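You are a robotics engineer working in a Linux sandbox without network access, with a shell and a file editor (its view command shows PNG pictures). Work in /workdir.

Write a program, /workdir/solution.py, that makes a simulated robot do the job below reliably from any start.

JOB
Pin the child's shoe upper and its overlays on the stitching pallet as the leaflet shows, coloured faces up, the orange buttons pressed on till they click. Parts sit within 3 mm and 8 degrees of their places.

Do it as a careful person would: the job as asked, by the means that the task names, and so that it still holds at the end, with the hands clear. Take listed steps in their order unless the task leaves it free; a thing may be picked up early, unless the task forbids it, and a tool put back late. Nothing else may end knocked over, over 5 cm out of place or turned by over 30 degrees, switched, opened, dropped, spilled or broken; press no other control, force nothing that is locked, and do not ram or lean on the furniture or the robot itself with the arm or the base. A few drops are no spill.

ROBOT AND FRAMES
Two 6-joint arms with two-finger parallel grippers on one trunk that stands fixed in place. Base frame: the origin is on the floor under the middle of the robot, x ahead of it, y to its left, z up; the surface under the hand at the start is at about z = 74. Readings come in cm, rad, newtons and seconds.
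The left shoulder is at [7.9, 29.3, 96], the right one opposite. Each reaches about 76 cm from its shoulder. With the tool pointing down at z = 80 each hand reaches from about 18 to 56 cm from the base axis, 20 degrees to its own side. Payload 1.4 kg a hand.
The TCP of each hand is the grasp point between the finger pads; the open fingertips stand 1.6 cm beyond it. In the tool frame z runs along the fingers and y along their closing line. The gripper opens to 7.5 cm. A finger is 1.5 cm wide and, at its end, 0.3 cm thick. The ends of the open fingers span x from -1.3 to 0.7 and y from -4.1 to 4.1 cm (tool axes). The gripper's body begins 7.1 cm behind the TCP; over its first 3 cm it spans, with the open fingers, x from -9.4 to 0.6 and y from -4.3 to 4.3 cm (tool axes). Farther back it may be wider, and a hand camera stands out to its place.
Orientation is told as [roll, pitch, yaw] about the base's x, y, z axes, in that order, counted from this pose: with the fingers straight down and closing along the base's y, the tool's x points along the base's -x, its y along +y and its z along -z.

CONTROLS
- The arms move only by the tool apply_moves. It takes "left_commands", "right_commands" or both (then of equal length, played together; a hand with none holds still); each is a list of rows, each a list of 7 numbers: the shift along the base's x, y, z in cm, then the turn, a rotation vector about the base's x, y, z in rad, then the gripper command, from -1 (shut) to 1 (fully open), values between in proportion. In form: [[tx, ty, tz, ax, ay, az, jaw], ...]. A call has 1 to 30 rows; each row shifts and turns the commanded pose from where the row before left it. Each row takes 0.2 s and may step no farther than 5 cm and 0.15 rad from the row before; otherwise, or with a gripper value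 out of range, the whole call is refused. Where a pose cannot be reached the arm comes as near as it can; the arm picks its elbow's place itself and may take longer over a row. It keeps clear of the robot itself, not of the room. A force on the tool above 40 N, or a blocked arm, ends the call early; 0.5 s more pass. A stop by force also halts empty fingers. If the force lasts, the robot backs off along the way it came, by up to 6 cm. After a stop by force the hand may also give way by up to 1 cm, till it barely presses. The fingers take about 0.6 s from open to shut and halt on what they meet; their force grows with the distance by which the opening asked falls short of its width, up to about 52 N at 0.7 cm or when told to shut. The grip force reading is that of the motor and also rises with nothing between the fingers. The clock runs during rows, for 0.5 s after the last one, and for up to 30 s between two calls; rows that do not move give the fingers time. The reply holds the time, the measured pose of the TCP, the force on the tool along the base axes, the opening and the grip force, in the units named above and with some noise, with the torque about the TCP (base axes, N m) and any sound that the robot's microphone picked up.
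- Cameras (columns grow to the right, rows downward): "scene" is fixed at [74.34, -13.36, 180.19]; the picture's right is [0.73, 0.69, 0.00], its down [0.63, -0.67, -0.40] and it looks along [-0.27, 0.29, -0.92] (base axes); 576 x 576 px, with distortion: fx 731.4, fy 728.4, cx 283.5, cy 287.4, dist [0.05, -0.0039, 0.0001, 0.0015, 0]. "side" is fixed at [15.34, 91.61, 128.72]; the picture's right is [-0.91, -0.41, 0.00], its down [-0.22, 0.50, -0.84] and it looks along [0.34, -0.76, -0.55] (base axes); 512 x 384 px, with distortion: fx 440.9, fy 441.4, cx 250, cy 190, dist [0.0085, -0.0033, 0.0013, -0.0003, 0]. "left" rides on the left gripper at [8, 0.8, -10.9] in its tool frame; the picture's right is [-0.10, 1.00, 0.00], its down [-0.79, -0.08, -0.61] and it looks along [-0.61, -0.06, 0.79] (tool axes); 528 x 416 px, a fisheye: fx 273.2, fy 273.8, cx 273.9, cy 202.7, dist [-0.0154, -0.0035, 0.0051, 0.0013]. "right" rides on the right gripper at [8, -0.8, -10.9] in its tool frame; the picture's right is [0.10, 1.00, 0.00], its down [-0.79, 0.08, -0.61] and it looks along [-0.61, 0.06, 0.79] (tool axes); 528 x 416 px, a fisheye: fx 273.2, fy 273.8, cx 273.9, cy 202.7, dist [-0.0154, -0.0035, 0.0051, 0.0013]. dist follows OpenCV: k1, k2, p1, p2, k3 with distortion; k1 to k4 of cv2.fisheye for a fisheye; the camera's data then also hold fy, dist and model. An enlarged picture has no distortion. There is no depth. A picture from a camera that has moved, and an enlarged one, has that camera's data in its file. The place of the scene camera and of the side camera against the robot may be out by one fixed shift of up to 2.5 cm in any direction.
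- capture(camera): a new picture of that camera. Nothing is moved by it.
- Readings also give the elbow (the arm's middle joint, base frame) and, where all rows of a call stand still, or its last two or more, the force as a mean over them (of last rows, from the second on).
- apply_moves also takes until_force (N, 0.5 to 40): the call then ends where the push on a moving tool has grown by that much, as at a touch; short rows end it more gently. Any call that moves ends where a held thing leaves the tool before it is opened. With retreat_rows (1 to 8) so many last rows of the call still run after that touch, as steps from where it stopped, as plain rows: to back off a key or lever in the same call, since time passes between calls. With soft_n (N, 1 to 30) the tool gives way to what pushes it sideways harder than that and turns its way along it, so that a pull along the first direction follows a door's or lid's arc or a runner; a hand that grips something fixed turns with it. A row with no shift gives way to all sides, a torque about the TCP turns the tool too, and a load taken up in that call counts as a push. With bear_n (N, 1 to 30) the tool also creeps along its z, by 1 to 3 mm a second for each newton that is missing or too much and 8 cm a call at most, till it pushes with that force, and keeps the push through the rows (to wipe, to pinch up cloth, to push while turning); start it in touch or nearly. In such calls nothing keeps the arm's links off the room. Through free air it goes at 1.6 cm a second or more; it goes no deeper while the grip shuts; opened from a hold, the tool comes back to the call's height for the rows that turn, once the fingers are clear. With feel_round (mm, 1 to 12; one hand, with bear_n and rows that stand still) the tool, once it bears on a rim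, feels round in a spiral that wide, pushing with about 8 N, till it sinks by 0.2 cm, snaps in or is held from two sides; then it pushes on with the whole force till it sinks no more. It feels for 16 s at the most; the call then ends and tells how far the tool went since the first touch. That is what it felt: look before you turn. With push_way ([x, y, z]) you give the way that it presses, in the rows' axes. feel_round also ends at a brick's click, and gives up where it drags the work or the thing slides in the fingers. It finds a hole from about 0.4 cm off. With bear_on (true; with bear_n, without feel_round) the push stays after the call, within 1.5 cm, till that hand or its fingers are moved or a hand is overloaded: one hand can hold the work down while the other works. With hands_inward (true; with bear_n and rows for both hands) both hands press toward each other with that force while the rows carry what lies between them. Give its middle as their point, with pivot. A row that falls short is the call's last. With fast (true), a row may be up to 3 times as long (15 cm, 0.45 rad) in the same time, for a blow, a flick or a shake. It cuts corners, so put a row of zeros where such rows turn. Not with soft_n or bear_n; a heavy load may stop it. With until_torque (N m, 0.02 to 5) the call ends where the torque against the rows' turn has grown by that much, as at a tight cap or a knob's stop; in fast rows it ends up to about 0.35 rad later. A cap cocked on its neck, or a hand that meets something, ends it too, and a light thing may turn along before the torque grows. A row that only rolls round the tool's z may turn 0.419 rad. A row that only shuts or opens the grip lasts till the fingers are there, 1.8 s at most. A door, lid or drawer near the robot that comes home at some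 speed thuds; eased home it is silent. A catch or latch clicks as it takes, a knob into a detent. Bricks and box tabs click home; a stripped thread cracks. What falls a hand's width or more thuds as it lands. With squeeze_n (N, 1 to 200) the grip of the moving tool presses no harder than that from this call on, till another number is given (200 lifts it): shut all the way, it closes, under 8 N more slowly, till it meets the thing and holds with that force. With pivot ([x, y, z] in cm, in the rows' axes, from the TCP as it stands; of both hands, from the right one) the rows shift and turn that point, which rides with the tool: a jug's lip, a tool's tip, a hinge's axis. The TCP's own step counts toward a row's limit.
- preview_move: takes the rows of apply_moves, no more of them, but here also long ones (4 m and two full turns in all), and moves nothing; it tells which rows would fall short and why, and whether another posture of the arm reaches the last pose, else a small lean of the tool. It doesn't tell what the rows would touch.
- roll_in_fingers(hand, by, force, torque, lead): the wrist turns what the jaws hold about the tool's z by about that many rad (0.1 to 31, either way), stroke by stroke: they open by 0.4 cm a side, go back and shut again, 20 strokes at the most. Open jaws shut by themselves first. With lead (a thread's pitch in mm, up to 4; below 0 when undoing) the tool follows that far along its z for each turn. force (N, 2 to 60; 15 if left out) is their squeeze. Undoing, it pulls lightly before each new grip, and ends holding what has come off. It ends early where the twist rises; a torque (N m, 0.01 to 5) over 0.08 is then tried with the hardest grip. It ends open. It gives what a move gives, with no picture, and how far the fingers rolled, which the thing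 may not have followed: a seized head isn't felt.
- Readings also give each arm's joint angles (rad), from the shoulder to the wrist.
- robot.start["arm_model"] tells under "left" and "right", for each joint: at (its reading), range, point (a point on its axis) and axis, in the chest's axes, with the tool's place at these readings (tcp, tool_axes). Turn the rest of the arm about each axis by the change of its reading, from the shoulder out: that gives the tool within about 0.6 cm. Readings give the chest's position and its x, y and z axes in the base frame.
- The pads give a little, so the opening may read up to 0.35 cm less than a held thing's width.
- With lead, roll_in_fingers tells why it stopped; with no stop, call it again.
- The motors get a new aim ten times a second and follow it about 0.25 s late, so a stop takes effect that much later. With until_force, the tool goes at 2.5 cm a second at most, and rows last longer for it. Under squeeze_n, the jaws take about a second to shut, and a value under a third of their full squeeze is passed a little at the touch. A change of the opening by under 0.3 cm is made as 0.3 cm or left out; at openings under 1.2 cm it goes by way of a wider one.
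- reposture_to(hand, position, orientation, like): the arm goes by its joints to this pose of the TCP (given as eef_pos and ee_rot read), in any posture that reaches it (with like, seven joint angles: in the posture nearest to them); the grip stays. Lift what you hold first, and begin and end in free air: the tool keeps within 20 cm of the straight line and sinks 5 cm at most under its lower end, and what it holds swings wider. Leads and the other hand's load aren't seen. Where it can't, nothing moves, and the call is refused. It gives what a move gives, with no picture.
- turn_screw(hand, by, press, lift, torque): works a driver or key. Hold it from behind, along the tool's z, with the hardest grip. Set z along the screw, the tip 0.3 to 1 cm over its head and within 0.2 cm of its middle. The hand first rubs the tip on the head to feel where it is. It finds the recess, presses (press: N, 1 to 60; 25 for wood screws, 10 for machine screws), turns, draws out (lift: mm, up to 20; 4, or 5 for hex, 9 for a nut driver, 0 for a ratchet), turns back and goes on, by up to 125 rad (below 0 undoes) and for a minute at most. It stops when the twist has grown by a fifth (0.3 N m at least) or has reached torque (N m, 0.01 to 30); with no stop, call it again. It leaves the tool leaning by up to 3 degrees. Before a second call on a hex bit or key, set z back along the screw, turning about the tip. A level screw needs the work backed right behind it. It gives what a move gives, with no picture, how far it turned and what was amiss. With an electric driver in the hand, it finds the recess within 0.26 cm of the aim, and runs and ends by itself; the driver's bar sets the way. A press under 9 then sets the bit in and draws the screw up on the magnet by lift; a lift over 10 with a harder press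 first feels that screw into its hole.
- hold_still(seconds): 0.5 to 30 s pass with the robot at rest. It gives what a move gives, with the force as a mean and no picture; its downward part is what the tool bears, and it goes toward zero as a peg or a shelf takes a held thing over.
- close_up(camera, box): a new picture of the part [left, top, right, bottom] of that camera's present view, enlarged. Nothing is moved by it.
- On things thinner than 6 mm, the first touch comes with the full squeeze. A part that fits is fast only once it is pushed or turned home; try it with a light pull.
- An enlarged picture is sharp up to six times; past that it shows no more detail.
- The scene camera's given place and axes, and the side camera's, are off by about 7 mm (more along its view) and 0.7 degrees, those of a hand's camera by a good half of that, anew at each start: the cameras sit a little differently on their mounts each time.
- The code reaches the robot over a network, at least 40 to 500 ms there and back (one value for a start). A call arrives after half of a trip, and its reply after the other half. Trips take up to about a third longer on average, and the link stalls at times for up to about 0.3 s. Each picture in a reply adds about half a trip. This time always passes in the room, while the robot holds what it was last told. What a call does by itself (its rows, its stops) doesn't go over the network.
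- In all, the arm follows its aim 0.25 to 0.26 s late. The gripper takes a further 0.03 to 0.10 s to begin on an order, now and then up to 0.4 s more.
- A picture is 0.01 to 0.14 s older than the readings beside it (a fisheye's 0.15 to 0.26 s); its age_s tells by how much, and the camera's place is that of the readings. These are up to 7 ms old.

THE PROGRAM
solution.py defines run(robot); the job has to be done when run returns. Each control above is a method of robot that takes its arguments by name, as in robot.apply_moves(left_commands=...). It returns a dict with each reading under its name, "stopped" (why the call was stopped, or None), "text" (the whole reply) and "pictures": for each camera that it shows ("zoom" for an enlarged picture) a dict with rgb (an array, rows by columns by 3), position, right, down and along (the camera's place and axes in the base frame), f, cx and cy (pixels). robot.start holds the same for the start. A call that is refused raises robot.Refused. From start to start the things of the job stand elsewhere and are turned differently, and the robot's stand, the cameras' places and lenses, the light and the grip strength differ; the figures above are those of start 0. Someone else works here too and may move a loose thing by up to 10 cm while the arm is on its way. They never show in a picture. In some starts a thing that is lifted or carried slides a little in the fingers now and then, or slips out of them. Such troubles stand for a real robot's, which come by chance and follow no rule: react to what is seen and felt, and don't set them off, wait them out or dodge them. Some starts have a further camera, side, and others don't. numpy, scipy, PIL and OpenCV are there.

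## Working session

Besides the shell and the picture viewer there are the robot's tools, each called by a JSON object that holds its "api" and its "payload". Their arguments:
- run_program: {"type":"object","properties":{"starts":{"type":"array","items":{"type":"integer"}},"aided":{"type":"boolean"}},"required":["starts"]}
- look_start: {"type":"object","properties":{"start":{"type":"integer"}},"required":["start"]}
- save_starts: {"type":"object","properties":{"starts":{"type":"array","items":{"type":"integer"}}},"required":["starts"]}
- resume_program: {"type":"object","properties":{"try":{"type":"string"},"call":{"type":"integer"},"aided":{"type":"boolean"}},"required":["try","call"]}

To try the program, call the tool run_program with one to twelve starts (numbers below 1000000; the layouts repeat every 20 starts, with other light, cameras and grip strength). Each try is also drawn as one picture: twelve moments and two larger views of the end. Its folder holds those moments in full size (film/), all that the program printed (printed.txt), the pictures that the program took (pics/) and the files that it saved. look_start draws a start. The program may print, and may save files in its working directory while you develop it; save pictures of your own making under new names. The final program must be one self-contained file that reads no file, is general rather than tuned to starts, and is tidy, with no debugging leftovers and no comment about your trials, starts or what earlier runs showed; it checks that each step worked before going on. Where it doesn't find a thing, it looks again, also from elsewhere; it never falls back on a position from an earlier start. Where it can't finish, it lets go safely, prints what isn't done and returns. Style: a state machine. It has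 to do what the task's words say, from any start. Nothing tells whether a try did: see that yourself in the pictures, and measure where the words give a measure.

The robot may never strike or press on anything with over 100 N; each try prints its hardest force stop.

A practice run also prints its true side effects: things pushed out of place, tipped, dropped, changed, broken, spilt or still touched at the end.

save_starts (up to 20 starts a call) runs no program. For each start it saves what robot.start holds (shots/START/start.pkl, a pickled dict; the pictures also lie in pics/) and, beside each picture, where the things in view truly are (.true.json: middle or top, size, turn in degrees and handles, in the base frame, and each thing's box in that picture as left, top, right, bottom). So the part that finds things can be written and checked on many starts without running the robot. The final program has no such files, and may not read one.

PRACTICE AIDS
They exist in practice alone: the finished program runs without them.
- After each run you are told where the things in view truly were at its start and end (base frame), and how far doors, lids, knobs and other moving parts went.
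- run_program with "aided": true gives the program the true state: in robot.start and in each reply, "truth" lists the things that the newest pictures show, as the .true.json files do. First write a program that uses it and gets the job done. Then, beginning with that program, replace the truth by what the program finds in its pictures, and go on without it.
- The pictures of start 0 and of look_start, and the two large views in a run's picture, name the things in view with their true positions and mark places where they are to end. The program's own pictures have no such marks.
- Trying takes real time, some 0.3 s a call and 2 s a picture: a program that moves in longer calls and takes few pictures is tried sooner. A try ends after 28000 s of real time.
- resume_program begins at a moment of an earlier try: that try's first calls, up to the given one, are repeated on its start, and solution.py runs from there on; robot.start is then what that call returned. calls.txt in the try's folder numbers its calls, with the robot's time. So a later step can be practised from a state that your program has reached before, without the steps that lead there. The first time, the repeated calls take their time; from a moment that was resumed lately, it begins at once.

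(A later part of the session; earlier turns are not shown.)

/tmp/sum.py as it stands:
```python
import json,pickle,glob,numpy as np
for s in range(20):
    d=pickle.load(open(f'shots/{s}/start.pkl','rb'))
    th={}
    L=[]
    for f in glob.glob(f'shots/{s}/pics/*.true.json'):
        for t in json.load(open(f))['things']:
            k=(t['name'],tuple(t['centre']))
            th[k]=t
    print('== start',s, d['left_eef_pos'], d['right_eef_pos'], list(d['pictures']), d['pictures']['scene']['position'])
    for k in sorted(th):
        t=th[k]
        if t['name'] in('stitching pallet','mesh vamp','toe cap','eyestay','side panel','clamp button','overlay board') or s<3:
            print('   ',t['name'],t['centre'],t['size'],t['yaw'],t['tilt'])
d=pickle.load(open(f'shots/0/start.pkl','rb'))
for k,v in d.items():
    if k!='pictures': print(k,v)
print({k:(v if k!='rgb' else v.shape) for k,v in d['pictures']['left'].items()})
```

```bash
cd /workdir && cat src/plan.py src/dev.py
```

```text
# ---------------------------------------------------------------- choosing an arm, a grip and a way to the seat

def seat_between(first, second, z, turned=0.0):
    along = PINS[second] - PINS[first]
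    return flat_pose(*(PINS[first] + along / 2), z, math.atan2(along[1], along[0]) + turned)


TABLE, LAYER = 74.0, VAMP.thick + PANEL.thick
STAGES = [(VAMP, [flat_pose(0, 0, VAMP.thick, 0)]),
          (TOE_CAP, [flat_pose(*PINS[0], LAYER, 0)]),
          (EYESTAY, [seat_between(3, 5, LAYER), seat_between(4, 6, LAYER)]),
          (PANEL, [seat_between(7, 9, LAYER, -math.pi / 2), seat_between(8, 10, LAYER, -math.pi / 2)]),
          (BUTTON, [flat_pose(*PINS[k], LAYER + BUTTON.thick, 0) for k in (0, 9, 10)])]
LEANS = {0: 0.0, 10: 0.1, 20: 0.4, 28: 1.0, 36: 2.5, 41: 6.0, 45: 14.0, 48: 22.0, 50: 28.0, 52: 34.0, 54: 40.0}
TILT_ANGLES = np.repeat(np.arange(0, 0.41, 0.02), 24)[23:]
TILTS = np.array([pose(turn([angle * math.cos(k * math.pi / 12), angle * math.sin(k * math.pi / 12), 0]))
                  for k, angle in enumerate(TILT_ANGLES)])
HOVER, REGRIP, NEVER = 6.0, 5.0, 1000.0


class Hold:
    """One way for one hand to pinch a kind of thing; `tool` is the tool's pose in the thing's frame.

    The finger tips go `dip` below the thing's top, and must not stand out below it by more than `overhang`.
    """

    def __init__(self, hand, kind, grip, flip, lean):
        middle, heading, self.width, cost = grip
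        self.hand, self.kind, self.lean, self.cost = hand, kind, lean, cost + LEANS[lean]
        self.off_table = 15.0 * (grip in kind.tapered)
        self.dip, self.overhang = {VAMP: (0.56, 0.95), BUTTON: (0.9 if lean < 45 else 1.1, -0.1)}.get(kind, (0.4, 0.7))
        yaw = math.radians(heading - 90 + 180 * flip)
        R = tool_turn(yaw, math.radians(lean))
        ahead = np.interp(lean, [0, 10, 20, 30, 40], [0.75, 0.7, 0.65, 0.55, 0.4] if kind is BUTTON else [0.7, 0.65, 0.45, 0.25, 0.1])
        grip = flat_pose(*middle, -self.dip, yaw)
        self.tool = pose(R, carry(grip, (-ahead, 0, 0)) - R @ FINGER_CORNER)
        self.fingers = carry(grip, [(x - ahead, side * (self.width / 2 + 0.8), 0) for x in (0, 0.7, 1.4) for side in (-1, 1)])

    def tips(self, tool):
        return carry(tool, FINGER_CORNER + np.outer([-0.5, 0.5], [0, self.width, 0]))

    def tilts(self, seats, tool):
        """For each seat, the least tilt of the held thing that brings it well within reach, and the tilt's angle.

        Only tilts are tried with which the holes get onto the pins before anything else touches down.
        """
        kind = self.kind
        low = np.vstack([kind.rims[1][::3], self.tips(tool) - 0.1 * UP])
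        drop = carry_all(TILTS, kind.holes)[..., 2].max(axis=1) - carry_all(TILTS, low)[..., 2].min(axis=1)
        allowed = TILT_ANGLES < 0.05 if kind is BUTTON else (drop < self.overhang) | (TILT_ANGLES == 0)
        middle = kind.holes.mean(axis=0)
        tilts, angles = pose(p=middle) @ TILTS[allowed] @ pose(p=-middle), TILT_ANGLES[allowed]
        best = np.argmax(np.minimum(self.hand.room(seats[:, None] @ tilts @ tool), 1.0) - 3.0 * angles, axis=1)
        return tilts[best], angles[best]

    def strain(self, places):
        """For each place of the thing, a cost that grows as the arm nears its limits."""
        tools = places @ self.tool
        room = np.minimum(self.hand.room(tools), self.hand.room(raised(tools, HOVER)) + 0.3)
        return np.where((room > 0.4) & (self.hand.clearance(tools) > 1.0), 4 / np.maximum(room, 0.4), NEVER)

    def pinning(self, seats, pallet):
        """For each seat, the cost of putting the thing on it."""
        tilts, angles = self.tilts(raised(seats, 1.0), self.tool)
        return self.cost + 1.5 * (self.strain(raised(seats, 1.0) @ tilts) + self.crowding(seats, pallet) + 15 * angles)

    def crowding(self, places, pallet):
        """For each place, a cost for fingers that come down on a pin, on the pallet's edge or, on a taper, on the table."""
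        local = inverse(pallet) @ places
        fingers = carry_all(local, self.fingers)[..., :2]
        half = PALLET.outline.max()
        pin = np.linalg.norm(fingers[:, :, None] - PINS, axis=-1).min(axis=(1, 2)) < 0.9
        edge = (np.abs(local[:, :2, 3]).max(axis=1) > half) & (np.abs(fingers).max(axis=2).min(axis=1) < half + 0.4)
        return 8.0 * (pin | edge) + self.off_table * (places[:, 2, 3] < TABLE + self.kind.thick + 0.7)


def holds_of(hands, kind):
    return [Hold(hand, kind, grip, flip, lean) for hand in hands for grip in kind.grips for flip in (0, 1) for lean in LEANS
            if lean < 45 or kind is BUTTON]


Move = collections.namedtuple("Move", "cost place hold goal seat")


def cheapest_move(kind, holds, places, seats, pallet, spots=(), awkward=0.0):
    """The next move of one of the things at `places`: onto a seat or, where a new grip is needed, to one of the spots.

    `awkward` has a further cost for each hold at each spot.
    """
    own = np.array([hold.cost + hold.off_table for hold in holds])
    take = np.array([hold.cost + hold.strain(np.array(places)) + hold.crowding(np.array(places), pallet) for hold in holds])
    rest = np.array([hold.strain(spots) for hold in holds]) + awkward if len(spots) else np.full((len(holds), 1), NEVER)
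    moves = {}
    for j, seat in enumerate(seats):
        goals = np.array(kind.alike(pallet @ seat))
        pin = np.array([hold.pinning(goals, pallet) for hold in holds])
        onward = pin.min(axis=1)
        for _ in range(2):
            put = rest + REGRIP + ((own + onward)[:, None] + rest).min(axis=0)
            onward = np.minimum(onward, put.min(axis=1))
        for i, place in enumerate(places):
            h = np.argmin(take[:, i] + onward)
            goal, to = (goals[np.argmin(pin[h])], seat) if pin[h].min() <= put[h].min() else (spots[np.argmin(put[h])], None)
            moves[i, j] = Move(min(take[h, i] + onward[h], NEVER), place, holds[h], goal, to)
    pairings = ([moves[pair] for pair in enumerate(order)] for order in itertools.permutations(range(len(seats)), len(places)))
    return min(min(pairings, key=lambda pairing: sum(move.cost for move in pairing)), key=lambda move: move.cost)


import pickle, time, traceback, io, zlib, base64
np.set_printoptions(precision=2, suppress=True, linewidth=200)
DEV = {"log": [], "t": 0.0, "lines": [], "hook": None, "states": [], "job": None, "base": 0, "resume": None, "until": None}
KINDS = [PALLET, VAMP, TOE_CAP, EYESTAY, PANEL, BUTTON]
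class _P(pickle.Pickler):
    def persistent_id(s, o):
        if isinstance(o, Kind): return KINDS.index(o)
        if isinstance(o, Recorder): return "robot"
    def reducer_override(s, o):
        if type(o) in (Job, Hand, Camera, Chain, Hold, BareTable): return (_make, (type(o).__name__,), o.__dict__)
        if o is _make: return (eval, ("__import__('builtins')._dev_make",))
        return NotImplemented
def _make(name): return object.__new__(globals()[name])
import builtins; builtins._dev_make = _make
def dump_job(job):
    j = copy.copy(job)
    f = io.BytesIO(); _P(f).dump(j); return zlib.compress(f.getvalue())
def load_job(b, robot):
    u = pickle.Unpickler(io.BytesIO(zlib.decompress(b))); u.persistent_load = lambda k: robot if k == "robot" else KINDS[k]
    j = u.load()
    for h in j.hands:
        if h.name + "_ee_rot" in robot.start: h.note(robot.start)
    return j
class Done(BaseException): pass
def say(*a, fit=None):
    line = "%3d %5.1f " % (DEV["base"] + len(DEV["log"]), DEV["t"]) + " ".join(str(x) for x in a)
    DEV["lines"].append(line)
    if len(a) == 1 and DEV["job"] and hasattr(Job, str(a[0])):
        try: DEV["states"].append((DEV["base"] + len(DEV["log"]), a[0], dump_job(DEV["job"])))
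        except Exception as e: DEV["lines"].append("nodump %r" % e)
    if DEV["hook"]: DEV["hook"](line, fit)
    if DEV["until"] and DEV["until"](line): raise Done()
class Recorder:
    def __init__(s, robot):
        s._r = robot; s.Refused = robot.Refused; s.start = robot.start
        DEV["start"] = s._pack(robot.start)
    def _pack(s, r):
        r = dict(r)
        r["pictures"] = {k: dict(p, rgb=cv2.imencode(".jpg", p["rgb"][..., ::-1], [cv2.IMWRITE_JPEG_QUALITY, 97, cv2.IMWRITE_JPEG_SAMPLING_FACTOR, cv2.IMWRITE_JPEG_SAMPLING_FACTOR_444])[1]) for k, p in r.get("pictures", {}).items()}
        return r
    def __getattr__(s, name):
        def call(**k):
            r = getattr(s._r, name)(**k)
            DEV["t"] = r.get("t", DEV["t"]); DEV["log"].append((name, k, s._pack(r)))
            return r
        return call
def run(robot):
    try:
        rec = Recorder(robot)
        if DEV["resume"]:
            DEV["base"], state, blob = DEV["resume"]
            job = DEV["job"] = load_job(base64.b64decode(blob), rec)
            job.run(getattr(job, state))
        else:
            job = DEV["job"] = Job(rec)
            job.run(job.begin_part)
    except Done:
        pass
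    except Exception:
        traceback.print_exc(); say(traceback.format_exc(), "")
    finally:
        pickle.dump((DEV["start"], DEV["log"]), open("rec.pkl", "wb"))
        pickle.dump(DEV["states"], open("states.pkl", "wb"))
        open("trace.txt", "w").write("\n".join(DEV["lines"]) + "\n")
```

```bash
cd /workdir && sed -n 1,270p src/job.py
```

```text
# ---------------------------------------------------------------- the job

BENCH, BENCH_SPAN = (47.0, 10.0), (28.0, 50.0)
TOP = {VAMP: 2.1, TOE_CAP: 1.85, EYESTAY: 1.85, PANEL: 1.85, BUTTON: 1.33}
LYING = [0.7, 0.7, 0.7, 0.035, 0.035, 0.1]
ASKEW = [0.7, 0.7, 0.7, 0.25, 0.25, 0.25]
FROM_AFAR = [0.5, 0.5, 0.3, 0.01, 0.01, 0.1]
NUDGES = [(0.0, 0.0), (0.0, 0.0), (-0.14, 0.0), (0.14, 0.0), (0.0, 0.13), (0.0, -0.13)]
ROUNDS, HARDEST_PRESS = 28, 31.0


class Job:
    """A state machine: each state is a method that does one step, checks it and returns the next state."""

    def __init__(self, robot):
        self.robot = robot
        self.scene = Camera(robot, "scene")
        self.hands = [Hand(robot, side) for side in ("left", "right")]
        self.parked = set()
        self.todo = [(kind, seat) for kind, seats in STAGES for seat in seats]
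        self.pinned = []
        self.pallet = self.hand = self.held = None

    def run(self, state):
        while state:
            say(state.__name__)
            try:
                state = state()
            except (Blocked, self.robot.Refused) as reason:
                print(f"{state.__name__} was stopped: {reason}")
                say("STOPPED", reason)
                state = self.after_stop(state)

    def after_stop(self, state):
        if state in (self.finish, self.let_go):
            return None if state == self.finish else self.survey
        if not self.holding or state == self.set_down:
            return self.failed(self.let_go)
        if self.kind is BUTTON and self.hand.clicked and state != self.release:
            return self.release
        return self.set_down if state in (self.put_back, self.lay) else self.put_back

    def failed(self, state):
        """Makes the present hold less attractive for the next plan."""
        if self.hold:
            self.hold.cost += 1.0
        return state

    def tired(self):
        """Counts a round of work on the present part; tells whether there have been too many."""
        self.rounds += 1
        return self.rounds > ROUNDS

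    @property
    def holding(self):
        return self.held is not None and self.hand.gap > 1.0

    @property
    def kind(self):
        return self.todo[0][0]

    @property
    def seats(self):
        return [seat for kind, seat in self.todo if kind is self.kind]

    def park(self, hand):
        if hand not in self.parked:
            heading = math.copysign(1.45, hand.chain.base[1])
            spot = hand.chain.base + 27 * np.array([math.cos(heading), math.sin(heading), 0])
            hand.travel(pose(tool_turn(0.6 * heading, 0), (*spot[:2], TABLE + 23)), TABLE + 14, 4.5)
            self.parked.add(hand)

    def use(self, hand):
        for other in self.hands:
            if other is not hand:
                self.park(other)
        self.parked.discard(hand)
        self.hand = hand

    # ---- finding things

    def recognise(self, eye, wide, fit):
        """Checks a level fit of the present part in an enlarged picture, against tilted ones if it is poor."""
        marks, guess = self.kind.marks, fit.guess
        views = eye.sharpen(wide, fit, self.kind)
        if fit.share() < 0.8:
            level = [fit, Fit(views, marks, guess, fit.slack, 0.15)]
            starts = [guess @ pose(turn(r), p) for r in [(0, 0, 0), (0.25, 0, 0), (-0.25, 0, 0), (0, 0.25, 0), (0, -0.25, 0)]
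                      for p in [(0, 0, 0), (0.8, 0, 0), (-0.8, 0, 0), (0, 0.8, 0), (0, -0.8, 0)]]
            tilted = sorted((Fit([wide], marks, T, ASKEW, 0.8) for T in starts), key=Fit.share)[-5:]
            for rival in tilted:
                rival.refine(views, marks, 0.25)
            say("  rivals", np.array([f.share() for f in level + tilted]))
            fit = max(level + tilted, key=lambda f: f.share() + 0.08 * (f in level))
        return fit, views

    def spot(self, eye, wide, middle, span, wanted, shunned=()):
        """The places of parts of the present kind, not yet pinned, that a picture shows and an enlarged one confirms."""
        kind = self.kind
        tops = {TOP[kind]} if eye is self.scene else {kind.thick, max(TOP[kind], kind.thick + 1.4)}
        slack = FROM_AFAR if eye is self.scene else LYING
        tried = [self.pallet @ seat for done, seat in self.pinned if done is kind] + list(shunned)
        fits = [Fit([wide], kind.marks, inverse(eye.camera) @ T, slack, 0.7) for top in tops
                for T in search(wide, eye.camera, kind, (*middle, TABLE + top), span, wanted + len(tried) + 2)]
        places = []
        for fit in sorted(fits, key=Fit.share, reverse=True):
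            if len(places) < wanted and fit.share() > 0.2 and not any(kind.covers(T, eye.camera @ fit.pose) for T in tried):
                fit = self.recognise(eye, wide, fit)[0]
                place = eye.camera @ fit.pose
                say(" spot", kind.name, place[:3, 3], "%.0f" % np.degrees(yaw_of(place)), "tilt %.0f" % np.degrees(tilt_of(place)), "%.2f" % fit.share(), fit=fit)
                if fit.share() > 0.6 and not any(kind.covers(T, place) for T in tried):
                    places.append(self.on_bench(place) if eye is self.scene else place)
                tried.append(place)
        return places

    def on_bench(self, place):
        """A place seen from afar, moved along the line of sight to a height at which the part can lie."""
        sight = (place - self.scene.camera)[:3, 3]
        height = np.clip(place[2, 3], TABLE + self.kind.thick, TABLE + TOP[self.kind] + 0.8)
        return levelled(shifted(place, sight * (height - place[2, 3]) / sight[2]))

    def survey_pallet(self, wide):
        """Finds the pallet in the scene picture and lays the frame of the work by it."""
        slack = [1.0, 1.0, 2.0, 0.02, 0.02, 0.05]
        fit = max((Fit([wide], PALLET.marks, inverse(wide.place) @ T, slack, 1.0)
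                   for T in search(wide, wide.place, PALLET, (*BENCH, TABLE + 1), BENCH_SPAN, 3)), key=Fit.share, default=None)
        if not fit:
            return False
        views = self.scene.sharpen(wide, fit, PALLET)
        sight = unit(fit.pose[:3, 3])
        fit = max((Fit(views, PALLET.marks, shifted(fit.pose, k * sight), slack, 0.2) for k in (0, -1, 1, -2, 2)), key=Fit.share)
        seen = fit.pose
        say(" scene pallet", (wide.place @ seen)[:3, 3], "%.2f" % fit.share(), fit=fit)
        if fit.share() < 0.5:
            return False
        if self.pallet is None:
            lines = [Fit(views[1:], [PRINTED_LINE], T, [0.2, 0.2, 0.2, 0.005, 0.005, 0.01], 0.3) for T in PALLET.alike(seen)]
            say(" lines", [round(f.share(), 2) for f in lines])
            seen = max(lines, key=Fit.share).guess
        else:
            seen = PALLET.nearest_alike(seen, inverse(wide.place) @ self.pallet)
        self.pallet = flat_pose(*(wide.place @ seen)[:2, 3], TABLE + 1, yaw_of(wide.place @ seen))
        self.scene.camera = self.pallet @ inverse(seen)
        return True

    def see_pallet(self, views):
        """Measures the pallet with the working hand's camera; tells whether it was seen."""
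        hand = self.hand
        marks = [PALLET.edge, PIN_TIPS, PINNED_VAMP if self.pinned else PRINTED_LINE]
        fit = measure_pallet(hand, views, self.pallet, marks)
        if fit:
            hand.anchor(fit.pose, self.pallet)
            self.pallet = hand.camera @ fit.pose
        return fit is not None

    def track(self, guess):
        """The present part near a guess, in the camera's frame, or None; and the pictures."""
        hand, kind = self.hand, self.kind
        wide, guess = hand.look(), inverse(hand.camera) @ guess
        fit, views = self.recognise(hand, wide, Fit([wide], kind.marks, guess, LYING, 0.5))
        say(" part", (hand.camera @ fit.pose)[:3, 3], "tilt", np.degrees((hand.camera @ fit.pose)[:2, 2]).round(1), "moved", hand.camera[:3, :3] @ (fit.pose - guess)[:3, 3], [fit.agreeing([m]) for m in kind.marks], fit=fit)
        if fit.share() < 0.5:
            return None, views
        seen = kind.nearest_alike(fit.pose, guess)
        for view in views:
            for rim in kind.rims:
                view.hide(carry(seen, rim), 0.08)
        return seen, views

    def see_held(self):
        """Measures how the part sits in the fingers; gives the pictures, or None if it is not seen there."""
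        hand = self.hand
        seen, views = self.track(hand.tool @ self.held) if self.holding else (None, None)
        if seen is None:
            return None
        self.held = hand.mount @ seen
        return views

    def overhang(self):
        """How far the finger tips reach below the held part."""
        return -self.kind.thick - self.hold.tips(inverse(self.held))[:, 2].min()

    def offsets(self, place):
        """How far each hole is beside its pin, and how high above the pin's tip."""
        holes = carry(inverse(self.pallet) @ place, self.kind.holes)
        miss = (holes - carry(self.target, self.kind.holes))[:, :2]
        say(" miss", miss[np.argmax(np.linalg.norm(miss, axis=1))], "mean", miss.mean(axis=0), "z", holes[:, 2].min().round(2), holes[:, 2].max().round(2))
        return miss, holes[:, 2] - PIN_HEIGHT

    def lies_on_seat(self):
        """Looks whether the present part lies flat on a seat, and ticks that seat off."""
        seen, views = self.track(self.place)
        if seen is None or not self.see_pallet(views):
            return False
        self.place = self.hand.camera @ seen
        local = inverse(self.pallet) @ self.place
        for seat in self.seats:
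            off = carry(local, self.kind.holes) - carry(self.kind.nearest_alike(seat, local), self.kind.holes)
            say(" seat", off.mean(axis=0), "%.2f %.2f" % (np.linalg.norm(off[:, :2], axis=1).max(), off[:, 2].max()))
            if np.linalg.norm(off[:, :2], axis=1).max() < 0.3 and off[:, 2].max() < 0.45:
                self.tick_off(seat)
                return True
        return False

    def tick_off(self, seat):
        say("PINNED", self.kind.name)
        self.pinned.append((self.kind, seat))
        self.todo = [step for step in self.todo if step[1] is not seat]

    def over_pins(self, height, nudge=(0.0, 0.0)):
        """The tool pose that has the held part's holes this far above the pins' tips."""
        kind, tool = self.kind, inverse(self.held)
        seat = self.pallet @ shifted(self.target, (*nudge, PIN_HEIGHT + kind.thick + height - self.target[2, 3]))
        if kind is BUTTON:
            seat = kind.nearest_alike(seat, seat @ self.hold.tool @ self.held)
        if self.hand.room(seat @ self.tilt @ tool) < 0.6:
            self.tilt = self.hold.tilts(seat[None], tool)[0][0]
        return seat @ self.tilt @ tool

    def in_sight(self, along, across):
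        """A shift on the pallet, given along and across the camera's line of sight."""
        x, y = unit((inverse(self.pallet) @ self.hand.tool - inverse(self.pallet) @ self.hand.camera)[:2, 3])
        return np.array([along * x - across * y, along * y + across * x])

    # ---- states: looking and planning

    def begin_part(self):
        if not self.todo:
            return self.finish
        self.holds, self.hold = holds_of(self.hands, self.kind), None
        self.rounds, self.missed, self.deeper = 0, [], 0.0
        return self.survey

    def survey(self):
        if self.tired():
            return self.finish
        for hand in self.hands:
            self.park(hand)
        wide = self.scene.look()
        if not self.survey_pallet(wide):
            return self.survey
        border = carry(self.pallet, at_height(spread(1.13 * PALLET.outline, 1.0)[0], 0))
        self.table = BareTable(wide, self.scene.camera, TABLE, border)
        self.places = self.spot(self.scene, wide, BENCH, BENCH_SPAN, len(self.seats), self.missed)
        if not all(hand.anchored for hand in self.hands):
            return self.study
        return self.plan if self.places else self.scan

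    def look_from(self, hand, heading, radius, height, lean=0.1):
        self.use(hand)
        hand.jaw = 1.0
        spot = hand.chain.base + radius * np.array([math.cos(heading), math.sin(heading), 0])
        hand.travel(pose(tool_turn(heading, lean), (*spot[:2], TABLE + height)), TABLE + 14, 4.5)
        if not hand.calibrated:
            hand.calibrate(hand.look())
            say(" mount", hand.calibrated, hand.mount[:3, 3])
        return hand.look()

    def study(self):
        """Each hand measures its camera's mount on its fingers, and its readings on the pallet."""
        for hand in reversed(self.hands):
            if not hand.anchored:
                x, y = (self.pallet[:3, 3] - hand.chain.base)[:2]
                lean = np.interp(math.hypot(x, y), [48, 70], [0.1, 0.5])
                radius = min(math.hypot(x, y), 48) + 16 * lean - 2 - self.rounds % 8
                heading = math.atan2(y, x) + 0.08 * (self.rounds % 3 - 1)
                wide = self.look_from(hand, heading, radius, 12 + 10 * lean, lean)
                close = hand.zoom(wide, carry(inverse(hand.camera) @ self.pallet, PALLET.rims[0]))
```

```bash
cd /workdir && sed -n 270,520p src/job.py
```

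```text
                close = hand.zoom(wide, carry(inverse(hand.camera) @ self.pallet, PALLET.rims[0]))
                if not (hand.calibrated and self.see_pallet([wide, close])):
                    return self.survey
                say(" bias", hand.bias, np.degrees(turn_vector(hand.level)))
        return self.plan if self.places else self.scan

    def scan(self):
        """Looks for the next part with the hands' cameras."""
        for hand in self.hands:
            for heading, radius in itertools.product((0.0, -0.5, 0.5), (44, 26)):
                wide = self.look_from(hand, heading * np.sign(hand.chain.base[1]), radius, 15)
                self.places = self.spot(hand, wide, carry(hand.tool, (0, 0, 15))[:2], 15, len(self.seats), self.missed)
                if self.places:
                    return self.plan
        self.missed = []
        self.rounds += ROUNDS // 4
        return self.survey

    def resting_spots(self):
        """Where the present part can be put down for a new grip, and what each hold costs there."""
        kind = self.kind
        if kind is VAMP:
            place = self.places[0]
            return np.array([turned_about(place, place[:3, 3], (0, 0, angle)) for angle in np.arange(0.3, 6.1, 0.15)]), 0.0
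        spots = self.table.spots(kind, TABLE + kind.thick, self.pallet[:2, 3] * [1, 0.5] - [8, 0], 24)
        clear = np.array([self.table.room(carry_all(spots, hold.fingers)) > 0.4 for hold in self.holds])
        return spots, np.where(clear, 1.5 / np.clip(self.table.room(carry_all(spots, kind.rims[0])), 0.25, 2.0), NEVER)

    def plan(self):
        if self.tired():
            return self.finish
        task = self.kind, self.holds, self.places, self.seats, self.pallet
        move = cheapest_move(*task)
        if move.cost > REGRIP + 4:
            move = cheapest_move(*task, *self.resting_spots())
        say(" move", self.kind.name, move.hold.hand.name, "lean", move.hold.lean, "width", move.hold.width, "cost %.1f" % move.cost, move.place[:2, 3], "->", move.goal[:2, 3], move.seat is not None)
        if move.cost >= NEVER:
            print(f"The {self.kind.name} or its place is out of reach.")
            return self.finish
        _, self.place, self.hold, self.goal, self.seat = move
        self.target = inverse(self.pallet) @ self.goal
        return self.reach

    # ---- states: taking a part

    def reach(self):
        hand, kind = self.hold.hand, self.kind
        self.use(hand)
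        hand.jaw = 1.0
        hand.travel(hand.eased(raised(self.place @ self.hold.tool, HOVER)), TABLE + 11, 4.5)
        found = self.spot(hand, hand.look(), self.place[:2, 3], 3.0, 1)
        if not found:
            self.missed.append(self.place)
            hand.anchored = False
            return self.failed(self.survey)
        planned, self.place = self.place, kind.nearest_alike(found[0], self.place)
        if kind is not BUTTON and PALLET.covers(self.pallet, self.place) and self.lies_on_seat():
            return self.begin_part
        before, now = self.hold.crowding(np.array([planned, self.place]), self.pallet)
        if now > before or hand.room(hand.eased(self.place @ self.hold.tool)) < 0.1:
            self.places = [self.place]
            return self.plan
        return self.straddle

    def straddle(self):
        """Brings the open fingers down on both sides of the part."""
        hand, hold = self.hand, self.hold
        hand.jaw = min(1.0, 2 * (hold.width + 1.5) / OPEN - 1)
        for step in range(5):
            hand.go(raised(hand.eased(self.place @ hold.tool), hold.dip + 0.7))
            lying = self.kind is BUTTON or tilt_of(self.place) < 0.07
            seen, _ = self.track(levelled(self.place) if lying else self.place)
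            if seen is None:
                break
            self.place = hand.camera @ seen
            off = hold.tips(hand.tool) - hold.tips(self.place @ hold.tool)
            say("  off", off.mean(axis=0), off[1] - off[0])
            if np.linalg.norm(off[:, :2], axis=1).max() < 0.25 + 0.05 * step and np.ptp(off[:, 2]) < 0.1 + 0.05 * step:
                hand.sink(off[:, 2].mean() + self.deeper, pushes=2)
                say(" at grip", (hold.tips(hand.tool) - hold.tips(self.place @ hold.tool)).mean(axis=0), hand.force)
                return self.pinch
        return self.failed(self.let_go)

    def pinch(self):
        """Shuts the fingers and checks the grip before the part is lifted."""
        hand = self.hand
        self.held, hand.clicked = inverse(hand.tool) @ self.place, False
        hand.open_to(0, squeeze=20)
        say(" gap", hand.gap, "width", self.hold.width)
        if not self.see_held() or abs(hand.gap - self.hold.width) > 0.45:
            self.deeper = min(self.deeper + 0.12, 0.3)
            return self.failed(self.let_go)
        say(" overhang %.2f" % self.overhang())
        if self.seat is not None and self.overhang() > self.hold.overhang:
            self.deeper = max(self.deeper - 0.15, -0.3)
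            return self.let_go
        return self.lift

    def lift(self):
        self.hand.rise(2.0)
        self.attempt, self.tilt = 0, np.eye(4)
        if not self.see_held() and not self.holding:
            return self.failed(self.let_go)
        return self.lay if self.seat is None else self.bring

    def put_back(self):
        """Gives up this grip: the part goes onto the table or, failing that, back where it came from."""
        self.hand.rise(2.0)
        self.goal = self.place
        if self.kind is not VAMP:
            spots, awkward = self.resting_spots()
            costs = self.hold.strain(spots) + awkward[self.holds.index(self.hold)]
            if np.min(costs, initial=NEVER) < NEVER:
                self.goal = spots[np.argmin(costs)]
        return self.failed(self.lay)

    def lay(self):
        """Carries the part to where it is to be put down and taken anew."""
        hand = self.hand
        hand.travel(hand.eased(raised(self.goal @ inverse(self.held), 3.0)), hand.tool[2, 3] + 1.0, 2.5)
        views = self.see_held()
        if views:
            self.see_pallet(views)
        if self.holding:
            hand.go(hand.eased(raised(self.goal @ inverse(self.held), 1.0)))
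        return self.set_down

    def set_down(self):
        if self.holding:
            self.hand.sink((self.hand.tool @ self.held - self.goal)[2, 3] + 0.2)
        say(" laid", (self.hand.tool @ self.held - self.goal)[:3, 3], self.hand.force)
        return self.let_go

    def let_go(self):
        """Opens the fingers where they are and lifts them clear."""
        if self.held is not None:
            self.held = None
            self.hand.open_to(max(self.hand.gap + 1.0, self.hold.width + 0.8))
        if self.hand:
            self.hand.rise(3.0)
        return self.survey

    # ---- states: pinning it

    def bring(self):
        goal = self.over_pins(2.0)
        self.hand.travel(goal, max(goal[2, 3] + 0.8, self.hand.tool[2, 3]), 2.5)
        return self.align

    def align(self):
        """Steers the holes over the pins by the hand's camera."""
        hand, nudge, blind = self.hand, self.in_sight(*NUDGES[self.attempt]), 0
        for step in range(10):
            views = self.see_held()
            if not self.holding:
                return self.let_go
            if not (views and self.see_pallet(views)):
                blind += 1
                if blind > 3:
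                    break
                hand.go(self.over_pins(1.0 + 0.7 * blind, self.in_sight(*[(1.5, 0.0), (-1.0, 2.0), (-1.0, -2.0)][blind - 1])))
                continue
            miss, heights = self.offsets(hand.tool @ self.held)
            if np.linalg.norm(miss - nudge, axis=1).max() < 0.075 + 0.01 * step and heights.min() < 0.55:
                return self.lower
            close = heights.min() < 1.4
            goal = self.over_pins(0.25 + np.ptp(heights) / 2 if close else 0.8, nudge)
            if hand.room(goal) < 0.0 or self.overhang() > self.hold.overhang + 0.1:
                break
            if close and apart(goal, hand.tool) < 2.0:
                hand.steer(goal, carry(self.held, self.kind.holes), 0.055)
            else:
                hand.travel(goal, goal[2, 3] + 2.0, 2.5)
        return self.put_back

    def lower(self):
        hand = self.hand
        hand.sink(self.offsets(hand.tool @ self.held)[1].mean() + 0.55)
        say(" force", hand.force)
        if self.kind is BUTTON and hand.clicked:
            return self.release
        views = self.see_held()
        if not self.holding:
            return self.release
        if views:
            self.see_pallet(views)
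        miss, heights = self.offsets(hand.tool @ self.held)
        if heights.max() < -0.17 and np.linalg.norm(miss, axis=1).max() < (0.45 if heights.max() < -0.35 else 0.25):
            return self.press if self.kind is BUTTON else self.release
        return self.lift_off

    def lift_off(self):
        self.hand.rise(1.3)
        self.attempt += 1
        return self.align if self.attempt < len(NUDGES) else self.put_back

    def press(self):
        """Pushes the button on, a little harder each time, till it is heard to click."""
        hand = self.hand
        hand.open_to(0, squeeze=200)
        pushed = 0.0
        while not hand.clicked and pushed < 7.0 and np.linalg.norm(hand.force) < HARDEST_PRESS and self.holding:
            hand.swing(-0.7, 0.35)
            pushed += 0.7
            say(" pressed", pushed, hand.tool[:3, 3], hand.force, hand.clicked)
        hand.swing(pushed, 0.7)
        say(" eased", hand.tool[:3, 3], hand.force)
        return self.release if hand.clicked or not self.holding else self.check_press

    def check_press(self):
        """A button that has not clicked is home only if it is seen to have got there."""
        views = self.see_held()
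        if views and self.see_pallet(views):
            miss, heights = self.offsets(self.hand.tool @ self.held)
            self.hand.clicked = np.linalg.norm(miss) < 0.3 and heights[0] < LAYER - PIN_HEIGHT + 0.1
        return self.release if self.hand.clicked else self.lift_off

    def release(self):
        """Lets the part slide down its pins and checks that it lies on its seat."""
        hand = self.hand
        self.held, self.place = None, self.pallet @ self.target
        hand.open_to(self.hold.width + 0.8)
        hand.rise(3.0)
        if self.kind is BUTTON and hand.clicked:
            self.tick_off(self.seat)
        elif self.kind is BUTTON or not self.lies_on_seat():
            return self.failed(self.survey)
        return self.begin_part

    def finish(self):
        for kind, _ in self.todo:
            print(f"Not done: the {kind.name} is not pinned.")
        for hand in self.hands:
            self.park(hand)


def run(robot):
    job = Job(robot)
    job.run(job.begin_part)
```

```bash
cd /workdir && ls tools runs && cat tools/lib.py tools/replay.py tools/sum.py tools/tr.sh tools/pics.py
```

```text
runs:
002_start0
003_start0
004_start2
004_start9
005_start4
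006_start14
006_start26
006_start3
006_start45
006_start50
006_start8
007_start4
007_start9
008_start9
009_start0
009_start1
009_start12
009_start4
009_start6
009_start9
010_start0
011_start100
011_start101
011_start102
011_start103
011_start111
011_start112
011_start115
011_start116
012_start100
012_start102
012_start103
012_start105
012_start107
012_start111
012_start112
012_start117
013_start104
013_start106
013_start108
013_start109
013_start110
013_start113
013_start114
013_start117
013_start118
013_start119
013_start132
013_start137

tools:
bare1.py
bias.py
bias2.py
bias3.py
bias4.py
bias5.py
bias6.py
bias7.py
bt.py
btn1.py
build.sh
colstat.py
drift.py
ev.py
fake.py
fing1.py
fing2.py
fing3.py
geo1.py
geo2.py
geo3.py
geo4.py
geo5.py
grip.py
grips.py
hc1.py
lens.py
lib.py
low.py
mkset.py
mont.py
mot1.py
mot2.py
pal1.py
pal2.py
pics.py
plan1.py
plan2.py
plan3.py
replay.py
sum.py
surv1.py
top1.py
tr.sh
tru.py
vgrasp.py
zerr.py
import sys,pickle,glob,os,json,time
import numpy as np
np.set_printoptions(precision=3,suppress=True,linewidth=170)
def load(*names):
    g={}
    exec(compile(''.join(open(f'/workdir/src/{n}.py').read() for n in names),'src','exec'),g)
    return g
def draw(g,fits,v=None,scale=1):
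    import cv2
    if not isinstance(fits,list): fits=[fits]
    if v is None: v=fits[0].matches[0][1].view
    im=np.uint8(np.clip(v.rgb*np.where(v.hidden[...,None]>0,0.75,1)+np.where(v.hidden[...,None]>0,[0,0,30],0),0,255))[...,::-1]
    im=cv2.resize(im,None,fx=scale,fy=scale,interpolation=cv2.INTER_CUBIC)
    for fit in fits:
      for mark,m in fit.matches:
        if not len(m.points) or m.view.rgb is not v.rgb: continue
        for p,r in zip(v.project(g['carry'](fit.pose,m.points)),m.misses(fit.pose)):
            cv2.circle(im,tuple(np.int32(((p+.5)*scale-.5)*16)),14,(0,255,255) if abs(r)<1.3 else (255,0,255),-1,cv2.LINE_AA,4)
    return im
# replay.py RUN call [call..] : re-run the recorded try from the state before the first call, drawing the fits made at these calls
from lib import *
import cv2,base64
from mont import mont
run=sys.argv[1]; want=list(map(int,sys.argv[2:]))
g={}; exec(compile(open(os.environ.get('SRC',f'runs/{run}/solution.py')).read(),'solution.py','exec'),g)
st,log=pickle.load(open(f'runs/{run}/rec.pkl','rb')); states=pickle.load(open(f'runs/{run}/states.pkl','rb')); base=states[0][0]
un=lambda r: dict(r,pictures={k:dict(p,rgb=cv2.imdecode(p['rgb'],1)[...,::-1].copy()) for k,p in r['pictures'].items()})
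n0,name,blob=[s for s in states if s[0]<want[0]][-1]
class Stop(Exception): pass
class R:
    Refused=Stop
    def __init__(s): s.i=n0-base; s.start=un(log[s.i-1][2] if s.i else st)
    def __getattr__(s,name):
        def call(**k):
            if s.i+base>=want[-1]: raise g['Done']()
            n,_,r=log[s.i]; s.i+=1
            if n!=name: print('diverged at',s.i+base,n,name); raise g['Done']()
            return un(r)
        return call
ims=[]
def hook(l,f):
    if int(l.split()[0]) in want:
        print(l[:200])
        if f is not None and os.environ.get('W','') in l:
            for v in {id(m.view.rgb):m.view for _,m in f.matches}.values(): ims.append(draw(g,f,v))
g['DEV'].update(hook=hook,resume=(n0,name,base64.b64encode(blob)))
os.makedirs('/tmp/fk',exist_ok=True); os.chdir('/tmp/fk'); g['run'](R())
if ims: mont(ims,'/tmp/m.png',min(len(ims),int(os.environ.get('C',4))),float(os.environ.get('S',0.9)))
# one line per cycle
import sys,re
for run in sys.argv[1:]:
    print('==',run); cur=''; n=0
    for l in open(f'/workdir/runs/{run}/trace.txt'):
        m=re.match(r'\s*(\d+)\s+([\d.]+) (.*)',l)
        if not m: continue
        c,t,x=m.groups(); x=x.strip()
        if x.startswith('move'):
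            if cur: print(cur)
            w=x.split(); cur='%s %s'%(c,re.sub(r'\s+',' ',x[5:]).replace(' lean ','').replace('width','w').replace('cost','c').replace('True','').replace('False','REST'))
            cur=re.sub(r'(\d)\.\d+(?=[ \]])',lambda m:m.group(0)[:3],cur)
        elif x in('straddle','pinch','check_press','lift','align','lower','press','release','lay','put_back','let_go','scan','finish','fetch','inspect','tamp','upend','push'): cur+=' '+x[:2].upper()+('' if x in('straddle','pinch','align','lower','release','lift') else x[2].upper()); n=0
        elif x.startswith('miss') or x.startswith('off'): cur+='.'
        elif x.startswith('SHORT'): cur+='!'
        elif x.startswith('STOPPED'): cur+=' STOP@'+c
        elif x.startswith('PINNED'): cur+=' ok'
        elif x.startswith('Traceback'): cur+=' CRASH'
    print(cur)
#!/bin/bash
# tr.sh RUN from to [grep]
awk -v a=$2 -v b=$3 '$1+0>=a && $1+0<=b && $2 ~ /^[0-9.]+$/ {$2=""; print}' /workdir/runs/$1/trace.txt | grep -E "${4:-.}" | sed 's/\[ /[/g; s/ \]/]/g' | cut -c1-170
from lib import *
import cv2
from mont import mont
st,log=pickle.load(open(f'runs/{sys.argv[1]}/rec.pkl','rb'))
base=int(open(f'runs/{sys.argv[1]}/trace.txt').read().split()[0])
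ims=[]
for i in map(int,sys.argv[4:]):
    while not log[i-base-1][2].get('pictures'): i-=1
    im=cv2.imdecode(list(log[i-base-1][2]['pictures'].values())[0]['rgb'],1); cv2.putText(im,str(i),(4,18),0,.6,(0,255,255),2); ims.append(im)
mont(ims,'/tmp/m.png',int(sys.argv[2]),float(sys.argv[3]))
```

```bash
cd /workdir && cat tools/mkset.py tools/bt.py tools/tru.py; ls -la /tmp/*.pkl; df -h /workdir /tmp
```

```text
# collects button-over-pallet views from recorded runs -> /tmp/bset_*.pkl
from lib import *
import cv2,base64
out=[]
for run in sorted(sum([glob.glob(f'/workdir/runs/{a}*') for a in sys.argv[2:]],[])):
    g={}; exec(compile(open(f'{run}/solution.py').read(),'solution.py','exec'),g)
    st,log=pickle.load(open(f'{run}/rec.pkl','rb')); states=pickle.load(open(f'{run}/states.pkl','rb'))
    un=lambda r: dict(r,pictures={k:dict(p,rgb=cv2.imdecode(p['rgb'],1)[...,::-1].copy()) for k,p in r['pictures'].items()})
    class R:
        Refused=KeyError
        def __init__(s,i): s.i=i; s.start=un(log[i-1][2])
        def __getattr__(s,name):
            def call(**k):
                n,_,r=log[s.i]; s.i+=1
                assert n==name
                return un(r)
            return call
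    k=0
    for n0,name,blob in states:
        if name!='lower': continue
        job=g['load_job'](blob,R(n0))
        if job.kind is not g['BUTTON']: continue
        k+=1
        if k>5: break
        # the picture pair just before the lowering
        r=R(n0-2); job=g['load_job'](blob,r)
        got=[]; g['DEV']['hook']=lambda l,f: got.append(f) if f is not None else None
        views=job.see_held(); seen=g['inverse'](job.hand.mount)@job.held
        tr=log[n0-1][2]['truth']; b=max([t for t in tr if 'button' in t['name']],key=lambda t:t['centre'][2]); p=[t for t in tr if 'pallet' in t['name']][0]
        out.append(dict(name=run[14:17]+'_'+run[23:]+':%d'%n0,lean=job.hold.lean,pics=[list(log[i][2]['pictures'].values())[0] for i in (n0-2,n0-1)],hidden=[cv2.imencode('.png',v.hidden)[1] for v in views],
            seen=seen,pallet=g['inverse'](job.hand.camera)@job.pallet,target=job.target,b=b,p=p,mount=job.hand.mount))
pickle.dump(out,open(sys.argv[1],'wb')); print(len(out))
from lib import *
import cv2
g=load('kin','vision','shapes'); globals().update(g)
S=pickle.load(open('/tmp/bset.pkl','rb'))
def views_of(d):
    vs=[View(dict(p,rgb=cv2.imdecode(p['rgb'],1)[...,::-1].copy())) for p in d['pics']]
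    for v,h in zip(vs,d['hidden']): v.hidden=cv2.imdecode(h,0)
    return vs
def err(d,P):
    hole=carry(inverse(P)@d['seen'],[(0,0,-1.33)])[0]
    t=turn([0,0,-np.radians(d['p']['yaw']+90)])@(np.array(d['b']['centre'])-d['p']['centre']); t[2]=d['b']['centre'][2]-0.64-75
    t[:2]=turn([0,0,math.pi/2])[:2,:2]@t[:2]
    return hole-t
def test(variants,sel=lambda d:True):
    rows=[]
    for d in S:
        if not sel(d): continue
        vs=views_of(d); near=d['target'][:3,3]
        fits=[f(vs,d,near) for f in variants.values()]
        rows.append((abs(d['target'][0,3])<0.5,d['lean'],[np.r_[err(d,f.pose),f.doubt(near)] for f in fits],d['name']))
    print(' '*14,*['%-34s'%k for k in variants])
    for toe in (1,0):
        for lo,hi in((0,0),(10,10),(20,50)):
            E=np.array([r[2] for r in rows if r[0]==toe and lo<=r[1]<=hi])
            if len(E): print('toe' if toe else 'pan',lo,'n=%2d'%len(E),*['| z%+.2f±%.2f xy%.2f d%.3f     '%(e[:,2].mean(),e[:,2].std(),np.sqrt((e[:,:2]**2).sum(1).mean()),e[:,3].mean()) for e in E.transpose(1,0,2)])
    return rows
F=lambda marks:(lambda vs,d,near:Fit(vs,marks,d['pallet'],[0.3]*3+[0.02]*3,0.35,near))
if __name__=='__main__':
    import copy
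    V2=copy.copy(PINNED_VAMP); keep=V2.points[:,1]>-2.3; V2.points,V2.normals=V2.points[keep],V2.normals[keep]
    test({'all':F([PALLET.edge,PIN_TIPS,PINNED_VAMP]),'edge+pins':F([PALLET.edge,PIN_TIPS]),'no toe':F([PALLET.edge,PIN_TIPS,V2]),'pins+vamp':F([PIN_TIPS,PINNED_VAMP])})
# tru.py RUN pattern from to : truth of matching things whenever it changes
from lib import *
st,log=pickle.load(open(f'runs/{sys.argv[1]}/rec.pkl','rb')); base=int(open(f'runs/{sys.argv[1]}/trace.txt').read().split()[0])
last={}
for i,(n,k,r) in enumerate(log,base+1):
    if not int(sys.argv[3])<=i<=int(sys.argv[4]): continue
    t=r.get('truth')
    if isinstance(t,dict): t=t.get('things',t)
    if not t or not r.get('pictures'): continue
    o=sorted((x['centre'],x['size'],x['yaw']) for x in t if sys.argv[2] in x['name'])
    new=[x for x in o if not any(np.abs(np.array(x[0])-y).max()<float(os.environ.get('D',0.25)) for y in last.get('o',[]))]
    if new: print(i,*['%s%s%.0f'%(x[0],x[1] if os.environ.get('SZ') else '',x[2]) for x in new]); last['o']=[x[0] for x in o]+[y for y in last.get('o',[])][:6]
-rw-r--r-- 1 agent agent 14921692 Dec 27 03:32 /tmp/bset.pkl
-rw-r--r-- 1 agent agent  7343297 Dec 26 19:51 /tmp/geo.pkl
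-rw-r--r-- 1 agent agent 13623597 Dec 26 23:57 /tmp/held.pkl
-rw-r--r-- 1 agent agent 20544953 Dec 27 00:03 /tmp/pal.pkl
-rw-r--r-- 1 agent agent 11978444 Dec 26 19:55 /tmp/palfits.pkl
Filesystem      Size  Used Avail Use% Mounted on
/dev/vda        252G  6.9G   75G   9% /
/dev/vda        252G  6.9G   75G   9% /
```

```bash
cd /workdir && python3 tools/sum.py 013_start114 | tail -12; tools/tr.sh 013_start114 500 640 | grep -v steer | head -120; ls runs/013_start114 runs/013_start114/film
```

```text
1530 button left28 w 2.0 c 3.5 [56.5 14.7] -> [54.3 4.5] 
1545 button left20 w 2.0 c 3.4 [34.1 59.8] -> [54.3 4.5] 
1549 button left36 w 2.0 c 7.0 [33.1 61.5] -> [54.3 4.5]  SCA
1574 button left28 w 2.0 c 3.7 [49.4 16.5] -> [54.3 4.5]  ST. LET
1596 button left20 w 2.0 c 3.4 [49.9 15.3] -> [54.3 4.5]  SCA
1618 button left28 w 2.0 c 3.9 [50.1 17.4] -> [54.3 4.5]  ST LET
1636 button left20 w 2.0 c 3.6 [32.8 18.9] -> [54.3 4.5]  SCA
1657 button left28 w 2.0 c 4.1 [49.9 17.7] -> [54.3 4.5]  SCA
1679 button right28 w 2.0 c 4.7 [52.0 17.5] -> [54.3 4.5]  SCA
1729 button left36 w 2.0 c 7.8 [38.3 65.7] -> [54.3 4.5] 
1746 button left50 w 2.0 c 42.4 [75.9 16.8] -> [51. 27.5] REST
1760 button left20 w 2.0 c 3.3 [49.9 9.3 ] -> [54.3 4.5]  FIN
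502  part [28.28 31.4 74.65] tilt [0.2 -1.6] moved [0. -0.21 -0.06] [(154, 168)]
502  off [-0.1 0.3 1.56] [0. -0. 0.]
506  part [28.27 31.42 74.62] tilt [0.4 -1.9] moved [-0.02 0.02 -0.02] [(151, 168)]
506  off [-0.01 -0.2 1.69] [0. -0. -0.01]
508  at grip [0.29 -0.22 0.04] [-0.8, 0.6, 1.9]
508  pinch
509  gap 1.93 width 2.0
511  part [28.38 31.46 74.62] tilt [1.6 -3.1] moved [0.08 -0.02 0.04] [(88, 90)]
511  overhang -0.42
511  lift
516  part [28. 31.43 77.02] tilt [1.4 -3.] moved [0. -0.01 -0.01] [(89, 89)]
516  bring
518  align
520  part [42.68 12.32 79.81] tilt [0.5 1.7] moved [0.02 0.05 -0.05] [(90, 90)]
520  pallet [49.74 12.3 74.62] [(63, 77), (8, 14), (84, 108)] doubt 0.027 True
520  miss [0.15 0.09] mean [0.15 0.09] z 3.82 3.82
525  part [42.61 12.38 78.59] tilt [-0.2 -0.3] moved [-0. -0.01 0.01] [(88, 90)]
525  pallet [49.74 12.29 74.95] [(62, 71), (9, 12), (86, 106)] doubt 0.026 True
525  miss [0.01 0.07] mean [0.01 0.07] z 2.31 2.31
533  part [42.53 12.31 77.88] tilt [-0.5 -1.2] moved [-0.02 -0.03 0.03] [(88, 89)]
533  pallet [49.75 12.28 74.99] [(58, 69), (11, 12), (84, 105)] doubt 0.024 True
533  miss [0.04 -0.01] mean [0.04 -0.01] z 1.56 1.56
533  lower
533  miss [0.04 -0.01] mean [0.04 -0.01] z 1.56 1.56
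535  force [-0.4, 0.1, 3.2]
537  part [42.67 12.32 77.48] tilt [-0.5 -1.4] moved [-0. -0.01 0.01] [(88, 89)]
537  pallet [49.81 12.27 74.99] [(58, 67), (9, 12), (88, 104)] doubt 0.023 True
537  miss [0.03 0.06] mean [0.03 0.06] z 1.15 1.15
537  press
540  pressed 0.7 [42.66 12.39 78.17] [-3.1, 2.0, 5.1] False
543  pressed 1.4 [42.68 12.36 78.11] [-4.4, 1.9, 8.0] False
545  pressed 2.0999999999999996 [42.69 12.37 78.06] [-5.2, 3.0, 11.4] False
547  pressed 2.8 [42.67 12.3 78.] [-4.1, 3.2, 15.0] False
549  pressed 3.5 [42.65 12.3 77.94] [-4.0, 2.9, 19.1] False
551  pressed 4.2 [42.65 12.29 77.89] [-6.3, 4.1, 21.1] False
553  pressed 4.9 [42.68 12.3 77.84] [-7.0, 3.9, 23.8] False
555  pressed 5.6000000000000005 [42.66 12.23 77.72] [-6.3, 5.8, 27.7] False
557  pressed 6.300000000000001 [42.19 11.51 76.74] [-3.8, 3.6, 25.7] False
563  pressed 7.000000000000001 [42.33 11.37 76.69] [-4.9, 4.2, 28.5] False
565  eased [42.36 12.1 77.64] [2.6, -1.9, -0.2]
565  check_press
567  part [42.45 12.19 77.65] tilt [2. -1.6] moved [0.18 0.22 0.76] [(62, 72)]
567  pallet [49.77 12.36 75.18] [(54, 66), (7, 10), (79, 92)] doubt 0.034 True
567  miss [0.24 -0.18] mean [0.24 -0.18] z 1.06 1.06
567  lift_off
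570  align
572  part [42.34 12.47 79.08] tilt [0.7 -2.1] moved [-0.02 -0.03 0.03] [(66, 71)]
572  pallet [49.78 12.31 74.9] [(51, 70), (12, 14), (88, 104)] doubt 0.033 True
572  miss [-0.1 -0.23] mean [-0.1 -0.23] z 2.94 2.94
572  put_back
575  lay
579  rivals [0.72 0.72 0.73 0.73 0.73 0.73 0.73]
579  part [32.95 18.03 78.41] tilt [0.6 -1.6] moved [0.01 -0.03 -0.01] [(54, 71)]
579  pallet [49.93 12.25 74.88] [(43, 52), (13, 18), (87, 92)] doubt 0.042 True
581  set_down
583  laid [0.07 -0.02 0.24] [-2.8, 0.0, 7.4]
583  let_go
586  survey
590  scene pallet [49.78 12.27 74.89] 0.88
591  spot button [27.48 5.72 75.35] 15 tilt 0 0.85
592  spot button [33.91 12.46 75.31] 15 tilt 0 0.81
593  rivals [0.43 0.42 0.59 0.56 0.61 0.6 0.6]
593  spot button [33.04 18.37 75.06] 16 tilt 18 0.61
593  plan
593  move button left lean 10 width 2.0 cost 1.4 [33.91 12.46] -> [42.59 12.39] True
593  reach
597  spot button [33.91 12.3 75.13] 15 tilt 2 0.90
597  straddle
601  part [33.89 12.37 75.14] tilt [2. 1.1] moved [-0.02 0.08 0.02] [(153, 168)]
601  off [0.14 -0.08 1.65] [-0.01 -0. -0.02]
603  at grip [0.28 -0.15 -0.05] [-1.5, 0.8, 1.3]
603  pinch
604  gap 1.93 width 2.0
606  part [33.84 12.07 75.21] tilt [1.9 1.6] moved [-0.18 -0.27 0.08] [(90, 97)]
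606  overhang -0.31
606  lift
614  part [33.32 12.61 77.78] tilt [2.2 1.9] moved [-0.01 0.01 0.01] [(97, 97)]
614  bring
620  align
622  part [42.45 12.41 79.48] tilt [-0.7 -0.6] moved [-0.06 0.03 0.04] [(97, 98)]
622  pallet [49.72 12.1 75.07] [(75, 75), (6, 16), (77, 91)] doubt 0.023 True
622  miss [-0.21 -0.07] mean [-0.21 -0.07] z 3.08 3.08
630  part [42.63 12.49 78.49] tilt [-0.3 0.4] moved [0. -0. -0.01] [(96, 97)]
630  pallet [49.82 12.39 74.92] [(74, 74), (9, 12), (77, 88)] doubt 0.016 True
630  miss [0.02 0.01] mean [0.02 0.01] z 2.24 2.24
638  part [42.59 12.42 77.9] tilt [-0.2 0.2] moved [-0.01 0. 0.] [(96, 99)]
638  pallet [49.78 12.33 75.03] [(68, 73), (6, 10), (69, 78)] doubt 0.021 True
638  miss [0. 0.] mean [0. 0.] z 1.54 1.54
638  lower
638  miss [0. 0.] mean [0. 0.] z 1.54 1.54
runs/013_start114:
calls.txt
film
film.png
pics
printed.txt
rec.pkl
solution.py
states.pkl
trace.txt

runs/013_start114/film:
00_0s.png
01_114s.png
02_229s.png
03_491s.png
04_761s.png
05_1088s.png
06_1475s.png
07_2002s.png
08_2285s.png
09_2451s.png
10_2569s.png
11_2766s.png
```

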